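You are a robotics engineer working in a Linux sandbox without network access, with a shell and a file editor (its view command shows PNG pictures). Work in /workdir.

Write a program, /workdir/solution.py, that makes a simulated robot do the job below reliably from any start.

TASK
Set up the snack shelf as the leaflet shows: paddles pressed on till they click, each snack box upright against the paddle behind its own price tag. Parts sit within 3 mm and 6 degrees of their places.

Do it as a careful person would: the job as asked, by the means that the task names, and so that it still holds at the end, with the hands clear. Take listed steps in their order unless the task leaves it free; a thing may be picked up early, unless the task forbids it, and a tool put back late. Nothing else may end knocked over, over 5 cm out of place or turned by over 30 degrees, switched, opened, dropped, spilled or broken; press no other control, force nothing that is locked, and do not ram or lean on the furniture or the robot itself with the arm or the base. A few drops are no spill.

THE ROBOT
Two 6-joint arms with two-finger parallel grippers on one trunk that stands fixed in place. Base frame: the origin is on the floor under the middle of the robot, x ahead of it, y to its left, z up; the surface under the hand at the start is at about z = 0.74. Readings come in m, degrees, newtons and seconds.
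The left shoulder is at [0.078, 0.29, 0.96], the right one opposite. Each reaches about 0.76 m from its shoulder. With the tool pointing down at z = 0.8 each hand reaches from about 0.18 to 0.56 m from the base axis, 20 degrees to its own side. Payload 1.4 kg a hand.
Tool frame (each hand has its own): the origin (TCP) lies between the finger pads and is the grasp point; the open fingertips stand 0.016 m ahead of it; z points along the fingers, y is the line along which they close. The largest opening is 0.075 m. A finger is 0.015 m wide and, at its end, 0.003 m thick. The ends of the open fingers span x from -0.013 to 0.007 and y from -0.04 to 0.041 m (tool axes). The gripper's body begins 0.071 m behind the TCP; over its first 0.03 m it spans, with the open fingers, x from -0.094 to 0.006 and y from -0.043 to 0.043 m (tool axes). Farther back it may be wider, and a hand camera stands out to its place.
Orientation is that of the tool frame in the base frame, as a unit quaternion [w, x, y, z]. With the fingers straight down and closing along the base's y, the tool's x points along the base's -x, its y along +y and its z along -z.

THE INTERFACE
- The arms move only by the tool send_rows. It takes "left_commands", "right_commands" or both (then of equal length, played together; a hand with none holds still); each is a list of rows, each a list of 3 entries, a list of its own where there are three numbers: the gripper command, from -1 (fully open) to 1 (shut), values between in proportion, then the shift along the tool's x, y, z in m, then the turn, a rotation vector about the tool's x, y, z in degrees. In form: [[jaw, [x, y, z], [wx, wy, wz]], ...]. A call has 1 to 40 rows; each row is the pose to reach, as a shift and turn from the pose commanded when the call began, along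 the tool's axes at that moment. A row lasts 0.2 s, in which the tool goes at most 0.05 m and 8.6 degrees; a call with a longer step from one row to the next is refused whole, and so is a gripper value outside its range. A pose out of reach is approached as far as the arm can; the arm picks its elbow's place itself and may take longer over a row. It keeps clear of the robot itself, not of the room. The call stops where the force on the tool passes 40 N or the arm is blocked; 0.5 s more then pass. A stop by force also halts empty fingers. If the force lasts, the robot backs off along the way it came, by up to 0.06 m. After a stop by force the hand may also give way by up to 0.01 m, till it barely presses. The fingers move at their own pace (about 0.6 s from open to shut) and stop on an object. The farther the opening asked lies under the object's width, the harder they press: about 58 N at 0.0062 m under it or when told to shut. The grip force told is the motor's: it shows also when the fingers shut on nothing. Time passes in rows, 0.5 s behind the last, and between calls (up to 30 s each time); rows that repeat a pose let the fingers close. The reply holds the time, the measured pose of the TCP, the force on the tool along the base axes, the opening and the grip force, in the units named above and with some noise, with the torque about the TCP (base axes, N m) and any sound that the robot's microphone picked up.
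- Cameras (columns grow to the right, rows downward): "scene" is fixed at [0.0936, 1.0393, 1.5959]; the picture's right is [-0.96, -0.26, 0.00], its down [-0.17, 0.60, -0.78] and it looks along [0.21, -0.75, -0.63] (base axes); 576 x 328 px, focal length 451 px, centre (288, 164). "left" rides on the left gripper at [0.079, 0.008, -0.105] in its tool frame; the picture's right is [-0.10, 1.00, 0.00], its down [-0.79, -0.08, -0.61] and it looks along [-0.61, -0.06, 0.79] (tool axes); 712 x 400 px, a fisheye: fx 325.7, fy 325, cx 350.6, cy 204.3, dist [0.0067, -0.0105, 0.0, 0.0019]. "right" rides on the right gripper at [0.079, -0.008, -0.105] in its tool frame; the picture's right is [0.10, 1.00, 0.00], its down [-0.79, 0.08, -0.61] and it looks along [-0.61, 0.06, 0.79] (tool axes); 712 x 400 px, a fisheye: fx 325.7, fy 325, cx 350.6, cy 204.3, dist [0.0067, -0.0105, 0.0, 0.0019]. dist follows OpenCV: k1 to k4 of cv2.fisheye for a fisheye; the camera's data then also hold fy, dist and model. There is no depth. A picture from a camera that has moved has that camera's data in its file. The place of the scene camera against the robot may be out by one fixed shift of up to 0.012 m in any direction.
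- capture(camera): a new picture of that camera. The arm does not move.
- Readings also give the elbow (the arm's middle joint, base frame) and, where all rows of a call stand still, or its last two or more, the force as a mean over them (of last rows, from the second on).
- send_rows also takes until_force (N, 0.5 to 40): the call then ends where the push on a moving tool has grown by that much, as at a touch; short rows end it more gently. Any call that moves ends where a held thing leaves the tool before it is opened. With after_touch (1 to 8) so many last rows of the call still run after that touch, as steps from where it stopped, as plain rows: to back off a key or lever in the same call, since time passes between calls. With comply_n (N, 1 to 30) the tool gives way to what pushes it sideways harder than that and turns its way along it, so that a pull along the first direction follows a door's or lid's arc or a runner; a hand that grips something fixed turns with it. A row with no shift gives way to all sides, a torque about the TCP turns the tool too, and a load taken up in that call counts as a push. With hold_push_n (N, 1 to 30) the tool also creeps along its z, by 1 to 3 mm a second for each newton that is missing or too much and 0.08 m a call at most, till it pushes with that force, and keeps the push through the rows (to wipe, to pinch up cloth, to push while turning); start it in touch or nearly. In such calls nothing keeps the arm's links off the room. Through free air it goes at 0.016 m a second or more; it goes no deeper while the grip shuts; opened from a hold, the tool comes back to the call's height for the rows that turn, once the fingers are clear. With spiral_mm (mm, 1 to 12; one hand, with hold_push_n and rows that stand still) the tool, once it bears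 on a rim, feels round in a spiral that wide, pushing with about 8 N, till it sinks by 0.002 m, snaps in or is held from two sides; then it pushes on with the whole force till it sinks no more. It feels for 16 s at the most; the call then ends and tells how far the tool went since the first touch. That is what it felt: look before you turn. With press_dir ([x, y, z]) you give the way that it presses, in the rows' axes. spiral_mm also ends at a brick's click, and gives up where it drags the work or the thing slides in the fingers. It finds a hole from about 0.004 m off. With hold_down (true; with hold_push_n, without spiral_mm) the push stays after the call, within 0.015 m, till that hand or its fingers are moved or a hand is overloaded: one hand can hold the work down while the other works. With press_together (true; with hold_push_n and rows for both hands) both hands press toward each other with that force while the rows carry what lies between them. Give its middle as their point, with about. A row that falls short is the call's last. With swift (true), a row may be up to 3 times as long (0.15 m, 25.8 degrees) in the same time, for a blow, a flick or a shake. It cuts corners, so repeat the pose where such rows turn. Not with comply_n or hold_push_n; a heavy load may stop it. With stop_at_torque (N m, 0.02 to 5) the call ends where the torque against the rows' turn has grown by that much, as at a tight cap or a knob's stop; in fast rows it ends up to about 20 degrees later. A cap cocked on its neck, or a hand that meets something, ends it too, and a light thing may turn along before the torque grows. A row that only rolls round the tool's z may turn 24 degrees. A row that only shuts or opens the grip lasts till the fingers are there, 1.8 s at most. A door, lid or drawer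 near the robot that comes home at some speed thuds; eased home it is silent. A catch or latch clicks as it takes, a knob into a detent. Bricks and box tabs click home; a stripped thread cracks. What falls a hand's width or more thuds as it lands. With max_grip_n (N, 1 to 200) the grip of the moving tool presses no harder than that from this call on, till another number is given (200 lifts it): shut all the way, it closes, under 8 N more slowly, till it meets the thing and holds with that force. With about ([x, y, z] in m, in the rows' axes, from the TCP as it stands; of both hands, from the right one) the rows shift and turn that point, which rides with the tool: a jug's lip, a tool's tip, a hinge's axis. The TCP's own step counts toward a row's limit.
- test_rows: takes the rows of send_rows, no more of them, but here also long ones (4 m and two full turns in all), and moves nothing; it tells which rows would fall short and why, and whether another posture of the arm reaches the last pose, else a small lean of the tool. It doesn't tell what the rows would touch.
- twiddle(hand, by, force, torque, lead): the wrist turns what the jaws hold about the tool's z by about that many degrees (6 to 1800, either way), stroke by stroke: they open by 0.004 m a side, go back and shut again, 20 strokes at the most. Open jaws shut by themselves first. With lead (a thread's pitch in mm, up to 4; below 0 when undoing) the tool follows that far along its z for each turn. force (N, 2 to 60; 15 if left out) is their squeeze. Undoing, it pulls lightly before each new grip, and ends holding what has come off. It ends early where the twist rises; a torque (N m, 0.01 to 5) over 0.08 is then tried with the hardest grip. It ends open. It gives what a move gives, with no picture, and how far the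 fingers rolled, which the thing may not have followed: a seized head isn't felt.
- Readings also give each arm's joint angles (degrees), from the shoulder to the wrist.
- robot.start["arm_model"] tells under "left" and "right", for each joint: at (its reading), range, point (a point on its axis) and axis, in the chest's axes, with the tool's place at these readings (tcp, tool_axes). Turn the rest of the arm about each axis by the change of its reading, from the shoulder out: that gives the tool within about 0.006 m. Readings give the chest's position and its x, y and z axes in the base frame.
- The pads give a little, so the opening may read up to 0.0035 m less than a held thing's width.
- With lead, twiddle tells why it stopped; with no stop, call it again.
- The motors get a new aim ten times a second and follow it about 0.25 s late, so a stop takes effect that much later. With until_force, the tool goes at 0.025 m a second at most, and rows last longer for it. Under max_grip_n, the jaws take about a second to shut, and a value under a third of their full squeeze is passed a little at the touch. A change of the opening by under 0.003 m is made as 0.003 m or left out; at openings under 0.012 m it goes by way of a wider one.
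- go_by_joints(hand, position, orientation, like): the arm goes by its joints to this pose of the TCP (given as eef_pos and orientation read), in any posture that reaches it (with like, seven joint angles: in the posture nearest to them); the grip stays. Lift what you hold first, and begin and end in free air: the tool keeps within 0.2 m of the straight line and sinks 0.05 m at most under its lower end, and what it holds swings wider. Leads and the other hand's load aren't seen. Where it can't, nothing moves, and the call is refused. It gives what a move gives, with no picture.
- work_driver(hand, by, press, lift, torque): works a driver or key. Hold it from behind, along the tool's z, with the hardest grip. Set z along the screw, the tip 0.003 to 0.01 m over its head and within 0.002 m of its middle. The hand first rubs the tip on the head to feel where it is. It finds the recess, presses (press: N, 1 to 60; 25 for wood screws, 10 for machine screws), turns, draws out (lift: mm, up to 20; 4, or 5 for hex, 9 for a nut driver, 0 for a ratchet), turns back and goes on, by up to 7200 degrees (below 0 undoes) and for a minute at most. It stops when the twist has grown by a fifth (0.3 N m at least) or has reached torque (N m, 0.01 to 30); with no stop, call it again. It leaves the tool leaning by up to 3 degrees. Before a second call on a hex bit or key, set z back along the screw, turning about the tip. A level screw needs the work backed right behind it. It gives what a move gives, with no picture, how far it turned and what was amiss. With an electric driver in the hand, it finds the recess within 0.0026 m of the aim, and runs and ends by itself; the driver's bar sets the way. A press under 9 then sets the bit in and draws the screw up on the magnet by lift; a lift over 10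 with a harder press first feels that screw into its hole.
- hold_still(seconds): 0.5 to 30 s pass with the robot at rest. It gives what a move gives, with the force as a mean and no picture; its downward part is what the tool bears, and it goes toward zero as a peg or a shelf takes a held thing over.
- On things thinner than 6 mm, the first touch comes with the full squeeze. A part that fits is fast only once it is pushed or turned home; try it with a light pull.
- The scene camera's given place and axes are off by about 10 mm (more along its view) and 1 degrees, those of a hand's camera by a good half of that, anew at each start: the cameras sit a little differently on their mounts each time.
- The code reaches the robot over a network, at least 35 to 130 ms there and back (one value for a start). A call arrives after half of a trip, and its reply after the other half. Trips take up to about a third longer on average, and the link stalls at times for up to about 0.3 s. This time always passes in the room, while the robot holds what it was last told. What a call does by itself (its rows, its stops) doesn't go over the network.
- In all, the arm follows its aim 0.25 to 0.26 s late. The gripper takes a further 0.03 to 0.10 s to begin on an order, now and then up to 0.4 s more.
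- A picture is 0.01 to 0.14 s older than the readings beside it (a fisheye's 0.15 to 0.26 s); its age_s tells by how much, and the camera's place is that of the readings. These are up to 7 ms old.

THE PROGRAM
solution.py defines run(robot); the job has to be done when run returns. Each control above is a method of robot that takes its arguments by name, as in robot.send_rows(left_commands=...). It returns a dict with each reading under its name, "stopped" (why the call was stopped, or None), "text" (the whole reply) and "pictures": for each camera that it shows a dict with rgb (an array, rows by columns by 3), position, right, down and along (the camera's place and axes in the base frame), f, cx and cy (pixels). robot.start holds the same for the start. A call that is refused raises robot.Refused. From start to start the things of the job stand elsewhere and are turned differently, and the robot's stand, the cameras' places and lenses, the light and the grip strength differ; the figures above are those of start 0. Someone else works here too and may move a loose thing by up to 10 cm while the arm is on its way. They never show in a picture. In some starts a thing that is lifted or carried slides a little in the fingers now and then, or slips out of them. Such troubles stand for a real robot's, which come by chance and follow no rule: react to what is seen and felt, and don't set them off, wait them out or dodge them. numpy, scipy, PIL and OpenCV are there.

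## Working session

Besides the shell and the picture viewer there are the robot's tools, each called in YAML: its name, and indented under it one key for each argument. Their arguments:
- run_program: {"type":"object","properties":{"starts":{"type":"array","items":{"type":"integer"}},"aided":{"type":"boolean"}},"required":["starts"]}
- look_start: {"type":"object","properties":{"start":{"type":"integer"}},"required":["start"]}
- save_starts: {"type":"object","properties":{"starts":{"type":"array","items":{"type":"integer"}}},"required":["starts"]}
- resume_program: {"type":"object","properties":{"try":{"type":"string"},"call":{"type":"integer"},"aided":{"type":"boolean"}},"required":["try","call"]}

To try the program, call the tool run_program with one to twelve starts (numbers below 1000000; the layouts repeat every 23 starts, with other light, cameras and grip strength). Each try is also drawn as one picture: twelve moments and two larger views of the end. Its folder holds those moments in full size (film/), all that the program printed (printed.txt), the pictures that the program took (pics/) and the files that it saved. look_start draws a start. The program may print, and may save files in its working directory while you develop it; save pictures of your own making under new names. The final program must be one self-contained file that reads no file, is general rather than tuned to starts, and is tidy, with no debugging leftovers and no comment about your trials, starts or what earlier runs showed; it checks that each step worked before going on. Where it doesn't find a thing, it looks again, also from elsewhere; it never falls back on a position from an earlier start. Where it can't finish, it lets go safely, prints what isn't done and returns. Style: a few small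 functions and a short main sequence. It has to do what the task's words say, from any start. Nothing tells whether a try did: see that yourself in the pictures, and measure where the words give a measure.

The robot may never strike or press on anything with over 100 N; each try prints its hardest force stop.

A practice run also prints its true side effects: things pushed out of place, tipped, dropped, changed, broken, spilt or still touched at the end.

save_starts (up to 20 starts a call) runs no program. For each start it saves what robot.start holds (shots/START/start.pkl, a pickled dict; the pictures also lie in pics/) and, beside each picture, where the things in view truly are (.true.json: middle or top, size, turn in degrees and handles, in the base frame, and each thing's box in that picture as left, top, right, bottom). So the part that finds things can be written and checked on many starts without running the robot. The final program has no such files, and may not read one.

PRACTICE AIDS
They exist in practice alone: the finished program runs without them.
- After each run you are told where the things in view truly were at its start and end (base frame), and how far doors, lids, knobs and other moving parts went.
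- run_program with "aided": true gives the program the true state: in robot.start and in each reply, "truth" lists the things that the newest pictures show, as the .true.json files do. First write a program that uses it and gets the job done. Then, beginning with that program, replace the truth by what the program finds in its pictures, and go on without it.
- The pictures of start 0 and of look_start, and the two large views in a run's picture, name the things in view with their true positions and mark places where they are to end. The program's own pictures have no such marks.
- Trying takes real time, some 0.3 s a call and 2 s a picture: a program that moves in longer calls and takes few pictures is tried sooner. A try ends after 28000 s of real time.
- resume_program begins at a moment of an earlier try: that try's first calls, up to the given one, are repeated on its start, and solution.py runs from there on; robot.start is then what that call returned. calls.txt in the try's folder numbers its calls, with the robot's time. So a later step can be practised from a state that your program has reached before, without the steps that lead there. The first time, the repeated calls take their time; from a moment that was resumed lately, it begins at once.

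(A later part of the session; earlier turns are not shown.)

```bash
cd /workdir; cat src/e_find.py src/f_arm.py
```

```text
# ---------------------------------------------------------------- finding things

CELL = 4
XS, YS = np.arange(140, 880, CELL), np.arange(-720, 780, CELL)
CELLS = grid(XS, YS, [0])


class Chart:
    """What some pictures show over the table's cells, apart from the things that are known already."""

    def __init__(self, pictures, known=()):
        self.views = []
        for picture in pictures:
            view = inv(picture.camera())
            hulls = [corners for thing in known for corners in carry(view @ thing.pose(), thing.shape.corners)]
            self.views.append((picture, view, picture.free & picture.outside(hulls)))

    def sights(self, points):
        """For each picture, the pixels of the points and how well it shows them."""
        for picture, view, open_ in self.views:
            local = carry(view, points)
            where = picture.at(picture.project(local))
            yield picture, where, open_[where] * ramp(norm(local, axis=-1), 620, 280)

    def evidence(self, height, colour):
        """For each cell, how far the pictures speak for that colour at that height, from -1 to 1."""
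        total, weights = 0, .5
        for picture, where, weight in self.sights(CELLS + [0, 0, height]):
            fits = picture.colours()
            total, weights = total + weight * (fits[(*where, colour)] / 255 - fits[(*where, BARE)] / 255), weights + weight
        return (total / weights).reshape(len(XS), len(YS)).astype(np.float32)

    def best_pictures(self, thing):
        points = carry(thing.pose(), thing.shape.points[::5])
        shown = [(weight.mean(), picture) for picture, _, weight in self.sights(points)]
        return [picture for weight, picture in sorted(shown, key=lambda pair: -pair[0]) if weight > .08]

    def candidates(self, kind, rest, levels, count):
        """The likeliest poses by colour alone, each with its merit."""
        reach = int(norm(carry(rest, kind.shape.corners)[..., :2], axis=-1).max() + 14) // CELL
        patch, yaws = grid(*[np.arange(-reach, reach + 1) * CELL] * 2, [0]), np.arange(0, 360 / len(kind.turns), 10)
        merit = np.zeros((len(yaws), len(XS), len(YS)), np.float32)
        for height, colour in levels.items():
            evidence = self.evidence(height, colour)
            evidence -= cv2.morphologyEx(evidence.clip(0), cv2.MORPH_OPEN, np.ones([reach * 8 // 5] * 2))  # patches too large
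            for k, yaw in enumerate(yaws):
                depth = depth_in(carry(inv(turn(2, yaw) @ rest), patch + [0, 0, height]), kind.shape.boxes).max(1)
                inside, around = ramp(depth, -3, 0), (depth < -6) & (depth > -14)
                kernel = (inside / inside.sum() - .5 * around / around.sum()).reshape(2 * reach + 1, -1)
                merit[k] += cv2.filter2D(evidence, -1, kernel, borderType=cv2.BORDER_CONSTANT) / len(levels)
        untried, apart = merit.copy(), max(5, reach // 4)
        for _ in range(count):
            k, i, j = np.unravel_index(untried.argmax(), merit.shape)
            if merit[k, i, j] > .15:
                yield flat(XS[i], YS[j], yaws[k]) @ rest, merit[k, i, j]
            untried[np.arange(k - 3, k + 4) % len(yaws), max(i - apart, 0):i + apart + 1, max(j - apart, 0):j + apart + 1] = 0
            untried[:, max(i - 20, 0):i + 21, max(j - 20, 0):j + 21] *= .9


def confirm(world, thing, chart, tries, benefit=0.):
    """Fits the thing to its best pictures; tells how much of its outline they bear out."""
    matched, amount = 11 * benefit, 11
    for picture in chart.best_pictures(thing)[:4]:
        picture.arm.drift(30)
        fit = world.measure(picture, thing, .75 if thing.kind is SHELF else .55, tries)
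        matched, amount = matched + fit.support * fit.amount, amount + fit.amount
    return matched / amount


def try_pose(world, thing, pose, chart, tries):
    spread = 12 if thing.kind is SHELF else 6
    thing.known = True
    thing.put(None, pose, ON_TABLE * [spread, spread, 0, 0, 0, 7] + .1)
    return confirm(world, thing, chart, tries)


def overlaps(world, thing):
    points = carry(thing.pose(), thing.shape.points)
    others = [other for other in world.things if other is not thing and other.bearer is not thing and other.kind not in HOLDERS]
    depths = [depth_in(carry(inv(other.pose()), points), other.shape.boxes).max(1) for other in others]
    return any((depth > 1.5).mean() > .08 or (depth > -2.5).mean() > .35 for depth in depths)


def find(world, things, pictures, effort):
    """Looks for things of one kind in the pictures and enters those that it finds in the world."""
    kind, state, trials = things[0].kind, world.state(), []
    chart = Chart(pictures, [thing for thing in world.things if thing.kind not in HOLDERS and kind not in HOLDERS])
    for rest, levels in kind.rests:
        for pose, merit in chart.candidates(kind, rest, levels, 3 * effort * (1 + len(things))):
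            support = try_pose(world, things[0], pose, chart, 1)
            trials.append((support + .4 * merit, support, pose))
            log('   ',kind.name,things[0].pose()[:3,3],round(yaw_of(things[0].pose())),round(merit,2),round(support,2))
            world.restore(state)
    missing = list(things)
    for merit, support, pose in sorted(trials, key=lambda trial: -trial[0]):
        if missing and support > .55 and merit > .75:
            state = world.state()
            if try_pose(world, missing[0], pose, chart, 3) > (.72 if kind is SHELF else .62) and not overlaps(world, missing[0]):
                missing[0].note=(round(merit,2),round(support,2))  # DEV
                missing.pop(0)
            else:
                world.restore(state)
    return not missing


# ---------------------------------------------------------------- keeping clear

TRUNK = (-300, 162, -700, 700, 0, 188)


class Obstacles:
    """Upright columns round boxes; since they reach down to the table, what clears them also does so higher up."""

    def __init__(self, solids):
        frames, halves, tops = [], [], []
        for pose, boxes in solids:
            axis = pose[:3, abs(pose[2, :3]).argmin()]
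            frame = flat(*pose[:2, 3], np.degrees(np.arctan2(axis[1], axis[0])))
            for box in boxes:
                corners = carry(inv(frame) @ pose, grid(*box))
                low, high = corners.min(0), corners.max(0)
                frames.append(inv(frame @ move(*(low + high)[:2] / 2)))
                halves.append((high - low)[:2] / 2)
                tops.append(high[2])
        self.frames, self.halves, self.tops = np.array(frames), np.array(halves), np.array(tops)

    def distance(self, points, pick=slice(None)):
        frames = self.frames[pick]
        aside = abs(np.einsum('...j,kij->...ki', points[..., :2], frames[:, :2, :2], optimize=True) + frames[:, :2, 3]) - self.halves[pick]
        above = points[..., 2:] - self.tops[pick]
        return np.sqrt((np.maximum(aside, 0) ** 2).sum(-1) + np.maximum(above, 0) ** 2) + np.minimum(np.maximum(aside.max(-1), above), 0)

    def clearance(self, poses, balls):
        """The least distance of the balls from the columns and the table, for each pose."""
        points = carry(poses, balls[..., :3])
        middles = points.mean(-2)
        near = (self.distance(middles) < norm(points - middles[..., None, :], axis=-1).max() + 60).any(0)
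        apart = self.distance(points, near).min(-1, initial=1000)
        return (np.minimum(apart, points[..., 2] * 1.5 + 2.5) - balls[..., 3]).min(-1)


def solids_round(arm, but):
    """All that the arm must keep clear of: the things, the trunk, and the other arm where it is parked."""
    parked = (0, 340, *sorted((-arm.side * 360, -arm.side * 700)), 0, 500)
    return arm.world.solids(np.eye(4), but) + [(np.eye(4), np.reshape([TRUNK, parked], (-1, 3, 2)))]


# ---------------------------------------------------------------- moving

# How far the aim has to lead a joint against its friction, when it turns down and when it turns up.
SLACK = np.array([[-.6, -2.1, -1.25, -1.1, -1, -.85], [.6, 1.35, .9, 1.05, 1.05, .85]])
PLAY = np.array([.22, .3, .35, .35, .4, .5])  # turning a joint back by less than this does more harm than good
RUN_UP = np.array([.6, .8, .9, .9, .9, .9])
STIFFNESS = np.radians([80, 80, 80, 10, 10, 10])  # N m for each degree of lead
BEND = np.array([0, -.49, 1, -.51, 0, 0])  # bends a stretched elbow and leaves the tool about where it is


class Missing(Exception):
    """A thing is not where it was thought to be."""


class Arm(Linkage):
    def __init__(self, robot, world, name):
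        super().__init__(world, name, robot.start)
        self.robot, self.slack, self.opening, self.held, self.squeeze = robot, SLACK.copy(), 75, None, 200
        self.way, self.reply, self.clicked, self.grasp = np.zeros(6), robot.start, False, 0

    def angles(self):
        """The joint readings less what the links give under the motors' push."""
        return self.q + self.errors[GIVE] * np.clip(self.aim - self.q, -2, 2)

    def relax(self):
        self.way = np.zeros(6)
        self.send([self.angles()] * 2)

    def take_in(self, reply):
        before, self.reply = self.q, reply
        self.clicked |= any(word in str(reply.get('heard')) for word in ('snap', 'click'))
        self.read(reply)
        self.drift(self.q - before)

    def resume(self, aim):
        """Sets the commanded pose outright, which rows, being relative, cannot do."""
        self.aim = aim.clip(LOW, HIGH)
        tool = forward(self.side, self.aim)
        with contextlib.suppress(self.robot.Refused):
            self.take_in(self.robot.go_by_joints(
                hand=self.name, position=((tool[:3, 3] + [0, 0, TABLE]) / 1000).tolist(),
                orientation=np.roll(Rotation.from_matrix(tool[:3, :3]).as_quat(), 1).tolist(), like=np.insert(self.aim, 2, 0).tolist()))

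    def send(self, aims):
        """Runs through these joint aims; tells whether it got to their end."""
        rows = [self.aim]
        for aim in np.clip(aims, LOW, HIGH):
            poses = forward(self.side, np.linspace(rows[-1], aim, 9))
            steps = step_of(inv(poses[:-1]) @ poses[1:]) * 8
            count = int(max(norm(steps[:, :3], axis=1).max() / 46, norm(steps[:, 3:], axis=1).max() / 8)) + 1
            rows += list(np.linspace(rows[-1], aim, count + 1)[1:])
        for first in range(1, len(rows), 40):
            some = np.array(rows[first:first + 40])
            steps = step_of(inv(forward(self.side, self.aim)) @ forward(self.side, some))
            commands = [[1 - self.opening / 37.5, (step[:3] / 1000).tolist(), step[3:].tolist()] for step in steps]
            self.take_in(self.robot.send_rows(**{self.name + '_commands': commands}, max_grip_n=self.squeeze))
            self.aim = some[-1]
            if self.reply['stopped'] or 'out of reach' in self.reply['text']:
                self.way = np.zeros(6)
                self.resume(self.q)
                self.check_grip()
                return False
        return True

    def check_grip(self):
        if self.held and self.gap < self.grasp - 1:
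            self.grasp = 0
            self.set_fingers(0, self.squeeze)
            self.grasp = self.gap
            if self.gap < 1:
                part, self.held = self.held, None
                raise Missing(part)

    def follow(self, path, free=False):
        """Moves through these joint readings, leading each joint by its friction; in free air it learns that anew."""
        aims, run, start = [], np.zeros(6), self.angles()
        for end in path:
            way = np.where(abs(end - start) > PLAY, np.sign(end - start), self.way)
            lead = np.where(way > 0, self.slack[1], self.slack[0]) * abs(way)
            aims += [start + lead] * int((way != self.way).any()) + [end + lead]
            run, self.way = run * (way == self.way) + way * (end - start), way
            start = np.where(way * (end - start) > 0, end, start)
        done, miss = self.send(aims + aims[-1:]), self.angles() - end
        if done and free and abs(miss).max() < 1.2:
            share = np.where(self.way == [[-1], [1]], .4, .25) * (run > .8 * RUN_UP) * ((BEND == 0) | (end[2] > 50))
            self.slack = (self.slack - share * miss.clip(-.6, .6)).clip(SLACK - .9, SLACK + .9)
        log('   moved', miss * 10, self.way, end[2], self.reply[self.name + '_wrist_force'])
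        return done

    def joints_along(self, tools):
        """Joint readings for these poses, or as near to them as the arm can go."""
        q = self.joints_for(tools)
        return (q + np.maximum(30 - q[..., 2:3], 0) * BEND).clip(LOW + 2, HIGH - 1.5)

    def slide(self, tools, pace=12):
        """Moves on straight lines through these poses, by pace a row."""
        path = [self.pose()]
        for tool in tools:
            way = step_of(inv(path[-1]) @ tool)
            count = int(max(norm(way[:3]), norm(way[3:])) / pace) + 1
            path += list(path[-1] @ pose_of(np.linspace(0 * way, way, count + 1)[1:]))
        return self.follow(self.joints_along(np.array(path[1:])))

    def lift(self, height, pace=12):
        return self.slide([move(z=height) @ self.pose()], pace)

    def bringing(self, pose):
        """The tool's pose at which the held part has this pose."""
        return pose @ inv(self.held.local)

    def balls(self):
        load = carry(self.held.local, self.held.shape.points[::6]) if self.held else np.zeros((0, 3))
        return np.vstack([hand_balls(self.side, max(self.gap, self.opening)), np.pad(load, ((0, 0), (0, 1)))])

    def travel(self, tool):
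        """Goes up, across and down, on the lowest way that keeps well clear."""
        start, balls, obstacles, ways = self.pose(), self.balls(), Obstacles(solids_round(self, self.held)), []
        for extra in (-1000, 0, 25, 50, 80, 120, 170):
            top = max(start[2, 3], tool[2, 3]) + extra
            up, down = [self.joints_along(move(z=np.linspace(0, max(top - end[2, 3], 0), 5)) @ end) for end in (start, tool)]
            across = np.linspace(up[-1], down[-1], 30)
            clear = obstacles.clearance(self.poses_at(across), balls)
            wanted = np.minimum(22, np.minimum(clear[0] + norm(across - across[0], axis=1), clear[-1] + norm(across - across[-1], axis=1)) - 2)
            rise, sink = [*up[1:], up[-1]] * int(top > start[2, 3]), [down[-1], *down[:0:-1]] * int(top > tool[2, 3])
            between = list(np.linspace(up[-1], down[-1], int(abs(down[-1] - up[-1])[2] / 10) + 2)[1:-1])
            ways.append((min(0, (clear - wanted).min()) - max(extra, 0) / 100, rise + between + sink + [down[0]]))
            if (clear > wanted).all():
                break
        *path, goal = [self.angles(), *max(ways, key=lambda way: way[0])[1]]
        back = path[-1] - goal
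        easing = [goal + back * left / abs(back).max() for left in (2.5, .8) if abs(back).max() > 1.5 * left]
        return self.follow(path[1:] + easing + [goal], free=True)

    def settle(self, tool, onward):
        """Comes to the pose with every joint turning the way it will go on turning toward the next pose."""
        goal, then = self.joints_along(np.array([tool, onward]))
        way = np.where(abs(then - goal) > .2, np.sign(then - goal), 1)
        back = goal - way * np.maximum(abs(then - goal) * 9 / norm((onward - tool)[:3, 3]), RUN_UP)
        first = np.where(way * (self.angles() - back) > 0, np.minimum(way * back, way * self.angles() - PLAY - .05) * way, back)
        self.follow([first, first, *np.linspace(first, goal, 4)[1:]], free=True)

    def lead_for(self, point, force):
        """The lead at which a point that rides with the tool pushes with this force."""
        places = carry(self.poses_at(self.angles() + np.eye(7, 6, -1) * .01) @ inv(self.pose()), point[None])[:, 0]
        return np.degrees((places[1:] - places[0]) @ force) / 10 / STIFFNESS

    def press(self, point, force):
        """Pushes the point straight down and eases off again; tells whether something clicked."""
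        forces = [*np.linspace(3, force, 5), *[force] * 3, *np.linspace(force, 3, 5), 2, 2]
        self.way = np.zeros(6)
        self.send(self.angles() + np.outer(forces, self.lead_for(point, [0, 0, -1])))
        return self.clicked

    def set_fingers(self, opening, squeeze=200):
        self.opening, self.squeeze = opening, squeeze
        self.send([self.aim] * 3)

    def look(self):
        return Picture(self, self.robot.capture(camera=self.name)['pictures'][self.name])
```

```bash
cd /workdir; cat src/g_plan.py src/h_job.py
```

```text
# ---------------------------------------------------------------- choosing grips

REGRIP = 7


def straight_down(depth, end=-4):
    """A way into a place: the shift to travel to, the one to take aim from, and those of each leg down."""
    return move(z=depth + 30), move(z=depth + 6), [[move(z=end)]]


class Place:
    """Where a part may be put: a spot on a bearer, whether the part is held fast there, and the ways into it."""

    def __init__(self, kind, bearer, local, ways, fast=True, turn=UPRIGHT):
        self.kind, self.bearer, self.local, self.ways, self.fast, self.turn = kind, bearer, local, ways, fast, turn

    def pose(self, shift=UPRIGHT):
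        return (UPRIGHT if self.bearer is None else self.bearer.pose()) @ self.local @ shift @ self.turn

    def turned(self):
        """The same place for each way round that the part may be."""
        return [Place(self.kind, self.bearer, self.local, self.ways, self.fast, self.turn @ way) for way in self.kind.turns]

    def holds(self, part):
        """Whether the part sits here as it should."""
        middle = move(*part.shape.points.mean(0))
        off = step_of(inv(self.pose() @ middle) @ part.pose() @ part.kind.turns @ middle)
        near = (norm(off[:, :3], axis=1) < (3.5 if self.fast else 2.2)) & (norm(off[:, 3:], axis=1) < 5)
        return part.known and part.bearer is self.bearer and near.any() and (part.latched or part.kind is not PADDLE)


class Planner:
    """Weighs all grips of both arms on a part, and the stops on the way at which it could be gripped anew."""

    def __init__(self, arms, part, failures):
        kind, self.arms, self.part, self.holder = part.kind, arms, part, part.bearer if part.bearer in arms else None
        self.grips, self.widths, self.openings, self.costs = kind.grips, kind.widths, kind.openings, kind.costs
        if self.holder:
            like = norm(step_of(part.local @ kind.grips), axis=1).argmin()
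            self.grips = np.r_[self.grips, inv(part.local)[None]]
            self.widths, self.openings, self.costs = [np.r_[each, each[like]] for each in (self.widths, self.openings, self.costs)]
        self.solids = {arm: solids_round(arm, part) for arm in arms}
        self.blame = {arm: sum(5 * (norm(step_of(inv(grip) @ self.grips), axis=1) < 25) for *who, grip in failures if who == [arm, part])
                      for arm in arms}

    def reach_costs(self, arm, poses, wanted=True):
        tools = poses[:, None] @ self.grips
        tilt = np.degrees(np.arccos(np.clip(-tools[..., 2, 2], -1, 1)))
        costs, some = np.full(tilt.shape, np.inf), (tilt < 76) & wanted
        spare = np.minimum(room(arm.joints_for(tools[some])), room(arm.joints_for(move(z=35) @ tools[some])) + 2)
        costs[some] = np.where(spare > 2, 5 * ramp(spare, 12, 2) ** 2, np.inf)
        return costs + (tilt / 45) ** 2 + self.costs + self.blame[arm] + ramp(poses[:, 1, 3:] * arm.side, 0, -300)

    def crowd_costs(self, arm, pose, solids, wanted, spare=100):
        costs, obstacles = np.full(len(self.grips), np.inf), Obstacles(solids + [(pose, self.part.shape.boxes)])
        if wanted.any():
            openings = np.minimum(self.openings, self.widths + spare)[wanted]
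            balls = {opening: hand_balls(arm.side, opening) for opening in set(openings)}
            clear = obstacles.clearance(pose @ self.grips[wanted], np.array([balls[opening] for opening in openings]))
            costs[wanted] = np.where(clear > .5, 8 * ramp(clear, 6, .5) ** 2, np.inf)
        return costs

    def grip_costs(self, pose, spare=100):
        """The cost of each grip of one arm and then of the other, with the part at this pose."""
        reach = [self.reach_costs(arm, pose[None])[0] for arm in self.arms]
        return np.concatenate([costs + self.crowd_costs(arm, pose, self.solids[arm], costs < np.inf, spare)
                               for arm, costs in zip(self.arms, reach)])

    @staticmethod
    def by_way_of(stops, ends):
        """The least cost from each grip and from each stop to an end."""
        for _ in range(3):
            from_stop = (stops + ends).min(1) + REGRIP
            ends = np.minimum(ends, (stops + from_stop[:, None]).min(0))
        return ends, from_stop

    def table_stops(self, starts, ends):
        """The free spots on the table that promise most."""
        places, costs, spots = [], [], flat(*grid(range(240, 561, 40), range(-400, 401, 40), np.arange(0, 360 / len(self.part.kind.turns), 30)).T)
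        obstacles = Obstacles(self.part.world.solids(np.eye(4), self.part))
        for rest, _ in self.part.kind.rests[:2]:
            outline = carry(rest, self.part.shape.points[::10]) * [1, 1, 0]
            free = spots[obstacles.distance(carry(spots, outline)).min((1, 2)) > 22]
            alone = self.crowd_costs(self.arms[0], rest, [], np.ones(len(self.grips), bool))
            costs.append(np.hstack([self.reach_costs(arm, free @ rest, alone < np.inf) + alone for arm in self.arms]))
            places += [(spot, rest) for spot in free]
        costs = np.concatenate(costs)
        through = self.by_way_of(costs, starts)[1] + self.by_way_of(costs, ends)[1]
        chosen = []
        for first in self.by_way_of(costs, starts)[1] < self.by_way_of(costs, ends)[1], np.ones(len(places), bool):
            chosen += [i for i in np.argsort(through + 1000 * ~first)[:60:3] if through[i] < np.inf]
        return [Place(self.part.kind, None, places[i][0], [straight_down(0)], False, places[i][1]) for i in set(chosen)]

    def plan(self, goal, stops=None):
        """The whole cost, and arm, grip and place for the next move."""
        if self.holder:
            starts = np.full(2 * len(self.grips), np.inf)
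            starts[(self.arms.index(self.holder) + 1) * len(self.grips) - 1] = 0
        else:
            starts = self.grip_costs(self.part.pose())
        places = goal.turned()
        costs = 1.5 * np.array([self.grip_costs(place.pose(), 9) for place in places])
        ends, direct = costs.min(0), (starts + costs.min(0)).min()
        if direct > REGRIP + 4 + starts.min() + ends.min() or direct == np.inf:
            stops = [way for stop in (self.table_stops(starts, ends) if stops is None else stops) for way in stop.turned()]
            if stops:
                at_stops = np.array([self.grip_costs(stop.pose()) + 4 * stop.fast for stop in stops])
                costs, places = np.r_[costs, at_stops + self.by_way_of(at_stops, ends)[1][:, None]], places + stops
        place, choice = np.unravel_index((costs + starts).argmin(), costs.shape)
        return (costs + starts).min(), self.arms[choice // len(self.grips)], choice % len(self.grips), places[place]


# ---------------------------------------------------------------- handling the parts

STOCK = {SHELF: 1, LEAFLET: 1, **dict.fromkeys(BOXES, 1), TRACK: 3, BLOCK: 1, **dict.fromkeys(TAGS, 1), DIVIDER: 2, RACK: 1, PADDLE: 3}
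# Tool poses from which the left hand looks over its half of the table: x, y, z, heading, lean. The right mirrors them.
PARKED = (230, 450, 235, 0, 0)
VIEWS = [(265, 470, 220, 0, 0), (265, 260, 220, 0, 0), (290, 50, 220, -10, 0), (400, 20, 225, -10, 10), (490, 70, 240, -15, 22),
         (420, 240, 220, -50, 8), (390, 270, 220, 10, 6), (510, 280, 240, 0, 20), (490, 480, 240, 10, 20), (390, 500, 220, 10, 6)]
IN_HAND = np.array([1, .15, 1, .3, 1.5, .3])


def view_pose(arm, view):
    x, y, z, heading, lean = view
    return tool_at((x, y * arm.side, z), heading * arm.side, lean)


def corner_first(side, face):
    """A tag's way into its slot: tipped so that one corner enters, over to the slot's wall and to its end, and down."""
    def corner_at(x, y, height, tilt=5, lean=6):
        return move(x * side, y * face, height) @ turn(1, tilt * side) @ turn(0, -lean * face) @ move(-25 * side, -2 * face)

    return corner_at(21, -1, 45), corner_at(21, -.5, 23), [[
        corner_at(21, 0, 14), corner_at(21, 4, 12), corner_at(21, 16, 11), corner_at(30, 9, 10), corner_at(38, 7, 9),
        corner_at(35, 5, 3, 3, 2), corner_at(27, 2.5, -4, 1, 0)]]


class Job:
    def __init__(self, robot):
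        self.world = World()
        self.arms = [Arm(robot, self.world, name) for name in SIDE]
        self.stock = {kind: [Thing(self.world, kind) for _ in range(count)] for kind, count in STOCK.items()}
        self.shelf, self.failures, self.random = self.stock[SHELF][0], [], np.random.default_rng(0)

    # -------------------------------------------- looking

    def park(self, but=None):
        for arm in self.arms:
            if arm is not but and norm(step_of(inv(view_pose(arm, PARKED)) @ arm.pose())) > 40:
                arm.travel(view_pose(arm, PARKED))

    def look_from(self, arm, views):
        self.park(arm)
        pictures = []
        for view in views:
            tool = arm.poses_at(arm.joints_along(view_pose(arm, view)))
            if Obstacles(solids_round(arm, arm.held)).clearance(tool[None], arm.balls())[0] > 5:
                arm.travel(tool)
                pictures.append(arm.look())
        return pictures

    def survey(self):
        """Calibrates the arms and cameras on the shelf, and finds all things."""
        world, sets = self.world, []
        for arm in self.arms:
            arm.resume(arm.q)
        for arm in self.arms:
            sets.append(self.look_from(arm, VIEWS))
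            calibrate_camera(world, sets[-1])
        for _ in range(3):
            pictures = sets[0] + sets[1]
            for picture in pictures:
                picture.forget()
            if any(find(world, [self.shelf], some, 2) for some in sets):
                break
            sets = [self.look_from(arm, self.other_views()) for arm in self.arms]
        else:
            return
        left = Chart(pictures).best_pictures(self.shelf)
        for least in .85, .75, .6:
            left = [picture for picture in left if picture.arm.drift(30) or not world.measure(picture, self.shelf, least, 4).good]
        if not self.take_stock(pictures):
            self.look_again()

    def other_views(self):
        return VIEWS + self.random.uniform(-1, 1, (len(VIEWS), 5)) * [25, 50, 10, 20, 6] + [10, 0, -10, 0, 6]

    def take_stock(self, pictures):
        """Looks for what is missing; tells whether all is found."""
        for effort in 1, 3:
            for things in self.stock.values():
                missing = [thing for thing in things if not thing.known]
                if missing:
                    find(self.world, missing, pictures, effort)
        show_stock(self, pictures)
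        return all(thing.known for things in self.stock.values() for thing in things if thing.kind not in HOLDERS)

    def look_again(self, near=None):
        """Looks from other places, first round the point near, and drops and finds anew what has moved."""
        log('LOOK AGAIN', near)
        for reach in [330] * (near is not None) + [np.inf]:
            views, pictures = self.other_views(), []
            for arm in self.arms:
                some = [view for view in views if near is None or norm([view[0] + 60 - near[0], view[1] * arm.side - near[1]]) < reach]
                pictures += self.look_from(arm, some) if some else []
            chart = Chart(pictures)
            for thing in self.world.things:
                if thing.bearer is None:
                    thing.loosen(ON_TABLE)
                    thing.known = confirm(self.world, thing, chart, 2, 1) > .45
            if self.take_stock(pictures):
                break

    def spot(self, picture, thing):
        """Measures a thing that may have shifted a little; tells whether the picture agrees with it."""
        world, free = self.world, IN_HAND if thing.bearer in self.arms else ON_TABLE
        thing.loosen(free * (.05 if thing.bearer in world.things else .3))
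        fit = world.fit(picture, thing)
        for enough, wider in (.85, 4), (.6, 10):
            if fit.support < enough:
                state = world.state()
                thing.loosen(free * wider + .5)
                wide = world.fit(picture, thing, 3)
                if wide.support > max(fit.support + .08, .55):
                    fit = wide
                else:
                    world.restore(state)
        if fit.support > .55:
            world.learn(picture, thing, fit)
        note(picture, thing, fit)
        return fit.support > .5 or fit.amount < 15

    def watch(self, arm, *targets):
        """Takes a picture and refines the estimates by it; the first target has to be in its place."""
        arm.check_grip()
        picture, tool = arm.look(), arm.pose()[:3, 3]
        others = [thing for thing in self.world.things if thing not in (*targets, arm.held) and thing.kind not in (LEAFLET, *HOLDERS)]
        for thing in sorted(others, key=lambda thing: norm(thing.pose()[:3, 3] - tool) - 150 * (thing is self.shelf))[:2]:
            note(picture, thing, self.world.measure(picture, thing, .75, 1))  # KEEP
        found = [self.spot(picture, thing) for thing in dict.fromkeys([*targets, arm.held]) if thing]
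        if targets and not found[0]:
            raise Missing(targets[0])

    # -------------------------------------------- handling

    def take(self, arm, part, grip):
        """Grips the part and lifts it; tells whether it is in the hand."""
        kind = part.kind

        def tool(height):
            return move(z=height) @ part.pose() @ kind.grips[grip]

        depth = carry(part.pose(), part.shape.corners)[..., 2].max() - tool(0)[2, 3] + 16
        self.park(arm)
        arm.opening, arm.squeeze = kind.openings[grip], 200
        arm.travel(tool(depth + 35))
        self.watch(arm, part)
        for _ in range(4):
            arm.settle(tool(depth + 5), tool(0))
            self.watch(arm, part)
            off = step_of(inv(tool(depth + 5)) @ arm.pose())
            log('hover miss', off)
            if abs(off[1]) < 1.5 and norm(off) < 4:
                break
        arm.slide([tool(0)], 8)
        off = step_of(inv(arm.pose()) @ tool(0))
        if norm(off) < 9:
            arm.set_fingers(0, kind.force)
        log('grip', off, arm.gap, arm.reply[arm.name + '_gripper_force'])
        if not -4.5 < arm.gap - kind.widths[grip] < 2.5:
            arm.set_fingers(kind.openings[grip])
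            arm.lift(depth + 35)
            return False
        arm.held, arm.grasp, arm.clicked = part, arm.gap, False
        part.put(arm, pose_of(off * [1, 0, 1, 0, 1, 0]) @ inv(kind.grips[grip]), IN_HAND * 1.5 + .3)
        arm.lift(25, 5)
        self.watch(arm)
        return True

    @staticmethod
    def miss(part, pose):
        """How far the part's lower corners are beside their places at this pose, and how high above them."""
        corners = carry(pose, part.shape.corners.reshape(-1, 3))
        low = corners[corners[:, 2] < corners[:, 2].min() + 4]
        off = carry(part.pose() @ inv(pose), low) - low
        return norm(off[:, :2], axis=1).max(), off[:, 2].max()

    def take_aim(self, arm, place, shift, onward, within):
        """Brings the held part to this shift of its place, unless it is there already."""
        for _ in range(3):
            if self.miss(arm.held, place.pose(shift))[0] > within:
                arm.settle(arm.bringing(place.pose(shift)), arm.bringing(place.pose(onward)))
                log('above', step_of(inv(place.pose(shift)) @ arm.held.pose()))

    def sink(self, arm, place, shifts):
        """Takes the held part through these shifts of its place; tells whether it got down that far."""
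        arm.slide([arm.bringing(place.pose(shift)) for shift in shifts], 2.5)
        log('sunk', step_of(inv(place.pose()) @ arm.held.pose()), np.array(self.miss(arm.held, place.pose(shifts[-1]))))
        return self.miss(arm.held, place.pose(shifts[-1]))[1] < 10

    def lower(self, arm, place):
        """Brings the held part down into its place; tells whether it got there."""
        part, targets = arm.held, [] if place.bearer is None else [self.shelf, place.bearer]
        rooms = [room(arm.joints_for(arm.bringing(place.pose(low)))) for _, low, _ in place.ways]
        ways = [place.ways[i] for i in np.argsort(rooms)[::-1] if rooms[i] >= min(max(rooms), 5)]
        self.park(arm)
        for attempt, (high, low, legs) in zip(range(4), itertools.cycle(ways)):
            dither = move(*self.random.uniform(-.6, .6, 2) * attempt)
            arm.travel(arm.bringing(place.pose(high)))
            self.watch(arm, *targets)
            self.take_aim(arm, place, high, low, 7)
            arm.settle(arm.bringing(place.pose(dither @ low)), arm.bringing(place.pose(dither @ legs[0][0])))
            self.watch(arm, *targets)
            self.take_aim(arm, place, dither @ low, dither @ legs[0][0], 6 if place.bearer is None else 1.6)
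            down = all(self.sink(arm, place, dither @ leg) for leg in legs)
            self.watch(arm, *targets)
            aside, height = self.miss(part, place.pose())
            log('  seen', step_of(inv(place.pose()) @ part.pose()), np.array([aside, height]))
            if down and aside < (12 if place.bearer is None else 3.5 if place.fast else 2):
                socket, catch = place.pose(move(0, 3))[:3, 3], place.fast and part.kind is PADDLE
                part.latched = catch and (arm.clicked or any(arm.press(socket, force) for force in (14, 19, 24, 29, 34)))
                if part.latched or not catch:
                    return True
            arm.lift(max(high[2, 3] - height, 3), 8)
        return False

    def let_go(self, arm, place):
        part, arm.held = arm.held, None
        if place.fast:
            part.put(place.bearer, place.local @ place.turn, [.5, .5, .3, .4, .4, .5])
        else:
            spot = move(*place.pose()[:3, 3])
            off = step_of(inv(spot) @ part.pose() @ inv(place.pose()) @ spot) * ON_TABLE
            part.put(place.bearer, place.local @ place.turn @ inv(place.pose()) @ spot @ pose_of(off) @ inv(spot) @ place.pose(), ON_TABLE * 1.5 + .1)
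        arm.relax()
        arm.set_fingers(min(75, arm.gap + 12))
        arm.lift(carry(part.pose(), part.shape.corners)[..., 2].max() - arm.pose()[2, 3] + 35, 8)
        self.watch(arm, part)
        log('released', step_of(inv(place.pose()) @ part.pose()))

    # -------------------------------------------- the steps

    def filled(self, goal):
        return any(goal.holds(part) for part in self.stock[goal.kind])

    def plan(self, goal, goals):
        """The cheapest next move toward the goal: cost, arm, grip, place and part."""
        spare = [part for part in self.stock[goal.kind] if part.located() and not any(other.holds(part) for other in goals)]
        spare = [part for part in spare if part.bearer in self.arms] or spare
        slots = [other for other in goals if other is not goal
                 and all(norm((part.pose() - other.pose())[:3, 3]) > 10 for part in self.world.things)]
        stops = slots if goal.kind in (DIVIDER, *TAGS) else None
        plans = [(*Planner(self.arms, part, self.failures).plan(goal, stops), part) for part in spare]
        return min(plans, key=lambda plan: plan[0], default=[np.inf])

    def advance(self, goal, goals):
        """Makes one move toward the goal."""
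        cost, *plan = self.plan(goal, goals)
        if cost == np.inf:
            return self.look_again()
        arm, grip, place, part = plan
        log('PLAN', part.kind.name, round(cost, 1), arm.name, arm.held is None and part.kind.widths[grip], 'to', place.pose()[:3, 3])
        if not arm.held:
            if not self.take(arm, part, grip):
                self.failures.append((arm, part, part.kind.grips[grip]))
        elif self.lower(arm, place):
            self.let_go(arm, place)
        else:
            self.failures.append((arm, part, inv(part.local)))

    def fill(self, goals):
        """Does one step of the leaflet, the hardest place first; returns the places that are still empty."""
        goal = None
        for _ in range(9 * len(goals)):
            empty = [goal for goal in goals if not self.filled(goal)]
            if not empty:
                break
            checkpoint(self)
            if goal not in empty:
                held = [arm.held.kind for arm in self.arms if arm.held]  # DEV
                empty = [goal for goal in empty if goal.kind in held] or empty  # DEV
                goal = max(empty, key=lambda goal: np.nan_to_num(self.plan(goal, goals)[0], posinf=0))
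            try:
                self.advance(goal, goals)
            except Missing as missing:
                thing = missing.args[0]
                log('MISSING', thing.kind.name)
                near, thing.known = thing.pose()[:2, 3], False
                self.look_again(near)
        return [goal for goal in goals if not self.filled(goal)]

    def steps(self):
        """The places of each step of the leaflet."""
        along_wall = [(move(0, -13, 76), move(0, -4, 44), [[move(0, 0, 27)], [move(0, 3.5, 11)], [move(0, 5, -4)]])]
        tipped = [corner_first(side, face) for side in (-1, 1) for face in (-1, 1)]
        against_paddle = [(move(0, -12, 30), move(0, -6, 7), [[move(0, -4, 3), move(0, 2.5, 2), move(0, 2.5, -3)]])]
        return [[Place(TRACK, self.shelf, move(x, 5, 12.5), [straight_down(8)]) for x in LANES],
                [Place(PADDLE, track, move(0, 61, 13.5), [straight_down(16, -1)]) for track in self.stock[TRACK]],
                [Place(DIVIDER, self.shelf, move(x, 5, 12.5), along_wall) for x in GUIDES],
                [Place(kind, self.shelf, move(x, -87, 13), tipped) for kind, x in zip(TAGS, LANES)],
                [Place(kind, self.shelf, move(x, 35, 26), against_paddle, False) for kind, x in zip(BOXES, LANES)]]
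```

```bash
cd /workdir; cat dev/tail.py dev/x6.py dev/build.py; cat sm lg; cat dev/ov.py dev/k5.py dev/ed.py dev/py
```

```text
# ================================================================ DEV
import pickle, time, os
np.set_printoptions(precision=1, suppress=True, linewidth=190)
class Dev: limit=800; secs=2400; t0=None; calls=0; pic=None; fits=[]; n=0; obs=[]; f=None; truth=None
def log(*a):
    if Dev.f: print(f'[{Dev.calls}]', *[round(float(x),2) if isinstance(x,(float,np.floating)) else x for x in a], file=Dev.f, flush=True)
def force(arm): return np.array(arm.reply[arm.name+'_wrist_force']), [l for l in arm.reply['text'].split('\n') if 'sound' in l.lower() or 'click' in l]
def overlay(p,fits):
    im=cv2.resize(p.rgb,None,fx=2,fy=2,interpolation=cv2.INTER_CUBIC)
    for F in fits:
        if hasattr(F,'matched'):
            for u,m in zip(p.project(carry(F.pose,F.edge[0])),F.matched): cv2.circle(im,tuple(np.round((u+.5)*32-8).astype(int).tolist()),16,(0,255,0) if m else (255,0,0),-1,cv2.LINE_AA,4)
    return im
def note(p,t,F):
    if not Dev.f: return
    if p is not Dev.pic: Dev.pic,Dev.fits=p,[]
    Dev.fits.append(F); cv2.imwrite(f'o{Dev.calls:04}.jpg',overlay(p,Dev.fits)[:,:,::-1],[1,80])
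    log('    fit',t.kind.name,f'{F.support:.2f} n{F.amount:.0f} s{F.surprise:.1f}')
    pickle.dump((Dev.calls,t.kind.name,t.bearer is p.arm,p.arm.name,p.gap,p.arm.mount(),p.arm.table_colour,p.focal,p.centre,p.dist,F.guess,F.doubt,F.others,F.pose,F.support),open('obs.pkl','ab'))
def show_stock(job,pictures):
    if not Dev.f: return
    for k,ts in job.stock.items():
        for t in ts: log('STOCK',k.name,*((t.pose()[:3,3],round(yaw_of(t.pose())),np.array(t.note)*100) if t in job.world.things else ['MISSING']))
    for a in job.arms: log('ERR',a.errors[OFFSET],a.errors[SAG],a.errors[GIVE],a.errors[BASE],a.errors[MOUNT])
class P(pickle.Pickler):
    def persistent_id(s,o): return 'robot' if isinstance(o,Count) else ('kind',o.name) if isinstance(o,Kind) and o in STOCK else None
def checkpoint(*state):
    if not Dev.f: return
    for a in state[0].arms: a.reply={k:v for k,v in a.reply.items() if k!='pictures'}
    P(open(f'c{Dev.calls:04}.pkl','wb')).dump(state); log('CHECKPOINT')
def recall(path,robot):
    class U(pickle.Unpickler):
        def persistent_load(s,i): return robot if i=='robot' else [k for k in STOCK if k.name==i[1]][0]
        def find_class(s,m,n): return globals()[n] if n in globals() and not m.startswith('numpy') else super().find_class(m,n)
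    Dev.calls=int(path[-8:-4]); return U(open(path,'rb')).load()
class Cut(BaseException): pass
class Count:
    def __init__(s,r): s._r,s.start,s.Refused=r,r.start,r.Refused; Dev.f=open('log.txt','w'); pickle.dump(r.start,open('start.pkl','wb'))
    def __getattr__(s,n):
        def g(**k):
            Dev.t0=Dev.t0 or time.time()
            if Dev.calls>=Dev.limit or time.time()-Dev.t0>Dev.secs: log('CUT OFF'); raise Cut()
            Dev.calls+=1; r=getattr(s._r,n)(**k); Dev.truth=r.get('truth') or Dev.truth
            pickle.dump((Dev.calls,n,{a:b for a,b in r.items() if a not in('pictures','text','truth')},{a:b for a,b in k.items()}),open('calls.pkl','ab'))
            t=[l for l in r['text'].split('\n') if not l.startswith(('left_','right_','time_s','chest','left joints allow','right joints allow','stops so far')) and l.strip() and n!='capture']
            if t: log('      text',' / '.join(t)[:260])
            return r
        return g
def run(robot):
    job=Job(Count(robot))
    try:
        job.survey()
        for goals in job.steps():
            empty=job.fill(goals); log('STEP DONE',len(empty),time.process_time())
            if empty: break
        job.park()
    except Cut: pass
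import glob,sys,os
src=''.join(open(f).read() for f in sorted(glob.glob('/workdir/src/[a-z]_*.py')))+open('/workdir/dev/tail.py').read()
if not os.path.exists('/workdir/dev/sol.py') or open('/workdir/dev/sol.py').read()!=src: open('/workdir/dev/sol.py','w').write(src)
if __name__=='__main__': open('/workdir/solution.py','w').write("import sys; sys.path.insert(0,'/workdir/dev')\nimport sol\nfrom sol import *\n"+open(sys.argv[1]).read())
#!/usr/bin/env python3
"""compact story of runs: sm RUNGLOB"""
import sys,glob,re
for d in sorted(sum([glob.glob(f'/workdir/runs/{a}' if '_' in a else f'/workdir/runs/{a}_*') for a in sys.argv[1:]],[])):
    out=[]; n=0
    for l in open(d+'/log.txt'):
        m=re.match(r'\[(\d+)\] +(.*)',l)
        if not m: continue
        n,t=int(m[1]),m[2]
        if t.startswith('PLAN'):
            p=re.match(r'PLAN (.*?) ([\d.]+) (left|right) (\S+) to (.*)',t); w=p[1].split()
            nm=w[0][:2] if len(w)==1 else w[0][0]+w[1][0].upper()
            out.append(f'{n}>' if p[4]=='False' else f'| {n}:{nm}{p[3][0].upper()}{p[4]}'+(f'({float(p[2]):.0f})' if float(p[2])>12 else ''))
        elif t.startswith('seen'): out[-1]+='s'
        elif t.startswith('hover'): out[-1]+='h'
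        elif t.startswith('MISSING'): out.append(f'!!{n}:'+t)
        elif t.startswith('LOOK'): out.append(f'LOOK{n}')
        elif t.startswith('STOCK') and 'MISSING' in t: out.append('-'+t[6:-8])
        elif t.startswith('STEP'): out.append('\n   ' if t.split()[2]=='0' else f'UNDONE{t.split()[2]}')
        elif t.startswith('CUT'): out.append('CUT')
        elif t.startswith('text'):
            if 'snap' in t or 'click' in t: out[-1:]=[''.join(out[-1:])+'*']
            elif 'out of reach' in t: out.append(f'<{n} reach>')
            else: out.append(f'<{n} {t[5:70]}>')
        elif t.startswith('EVENT'): out.append(f'<{n} {t[6:]}>')
    print(d.split('/')[-1],' '.join(out),f'end{n}')
#!/bin/bash
# lg RUN [from] [to] [exclude]
d=$(ls -d /workdir/runs/$1* | head -1)
awk -v a=${2:-0} -v b=${3:-99999} '{n=substr($1,2)+0; if(n>=a&&n<=b) print}' $d/log.txt | grep -v '^\[[0-9]*\]     [a-z]* *[a-z]* *\[' | grep -Ev "${4:-CHECKP}" | sed 's/array(//g; s/, \[\])//; s/  */ /g' | cut -c1-200
import sys,glob,cv2
from vw import grid
d=glob.glob(f'/workdir/runs/{sys.argv[1]}*')[0]; cols=int(sys.argv[3]); f=float(sys.argv[4]); c=eval(sys.argv[5]) if len(sys.argv)>5 else (0,0,712,400); ims=[]
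for k in eval(sys.argv[2]):
    im=cv2.imread(f'{d}/o{k:04}.jpg')[2*c[1]:2*c[3],2*c[0]:2*c[2],::-1].copy(); cv2.putText(im,str(k),(5,30),0,1,(255,0,255),2); ims.append(im)
grid(ims,cols,f=f/2)
from off import *
import sys
def calls(run):
    f=open(glob.glob(f'/workdir/runs/{run}*/calls.pkl')[0],'rb'); out=[]
    try:
        while 1: out.append(pickle.load(f))
    except EOFError: return out
import glob
if __name__=='__main__':
    class R: start=None; Refused=Exception
    job,=recall('/workdir/runs/021_start1/c0207.pkl',R()); arm=job.arms[1]; M=forward(-1,arm.aim)
    np.set_printoptions(precision=2,linewidth=200)
    for n,name,r,k in calls('023'):
        if name!='send_rows': continue
        rows=k['right_commands']; A=[backward(-1,M@pose_of(np.r_[np.array(x[1])*1000,x[2]])) for x in rows]; M=forward(-1,A[-1]); q0=arm.q; arm.read(r)
        print(n,len(rows),'dq',arm.q-q0,'lead',A[-1]-arm.q)
    print(arm.q, arm.slack)
def sub(path,*pairs):
    path='/workdir/src/'+path; s=open(path).read()
    for a,b in pairs:
        assert s.count(a)==1,(path,a,s.count(a))
        s=s.replace(a,b)
    open(path,'w').write(s)
def between(path,a,b,new):
    path='/workdir/src/'+path; s=open(path).read(); i=s.index(a); j=s.index(b,i) if b else len(s)
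    open(path,'w').write(s[:i]+new+s[j:])
#!/bin/bash
cd /workdir/dev; OMP_NUM_THREADS=1 PYTHONPATH=/workdir/dev:$PYTHONPATH python3 "$@"
```

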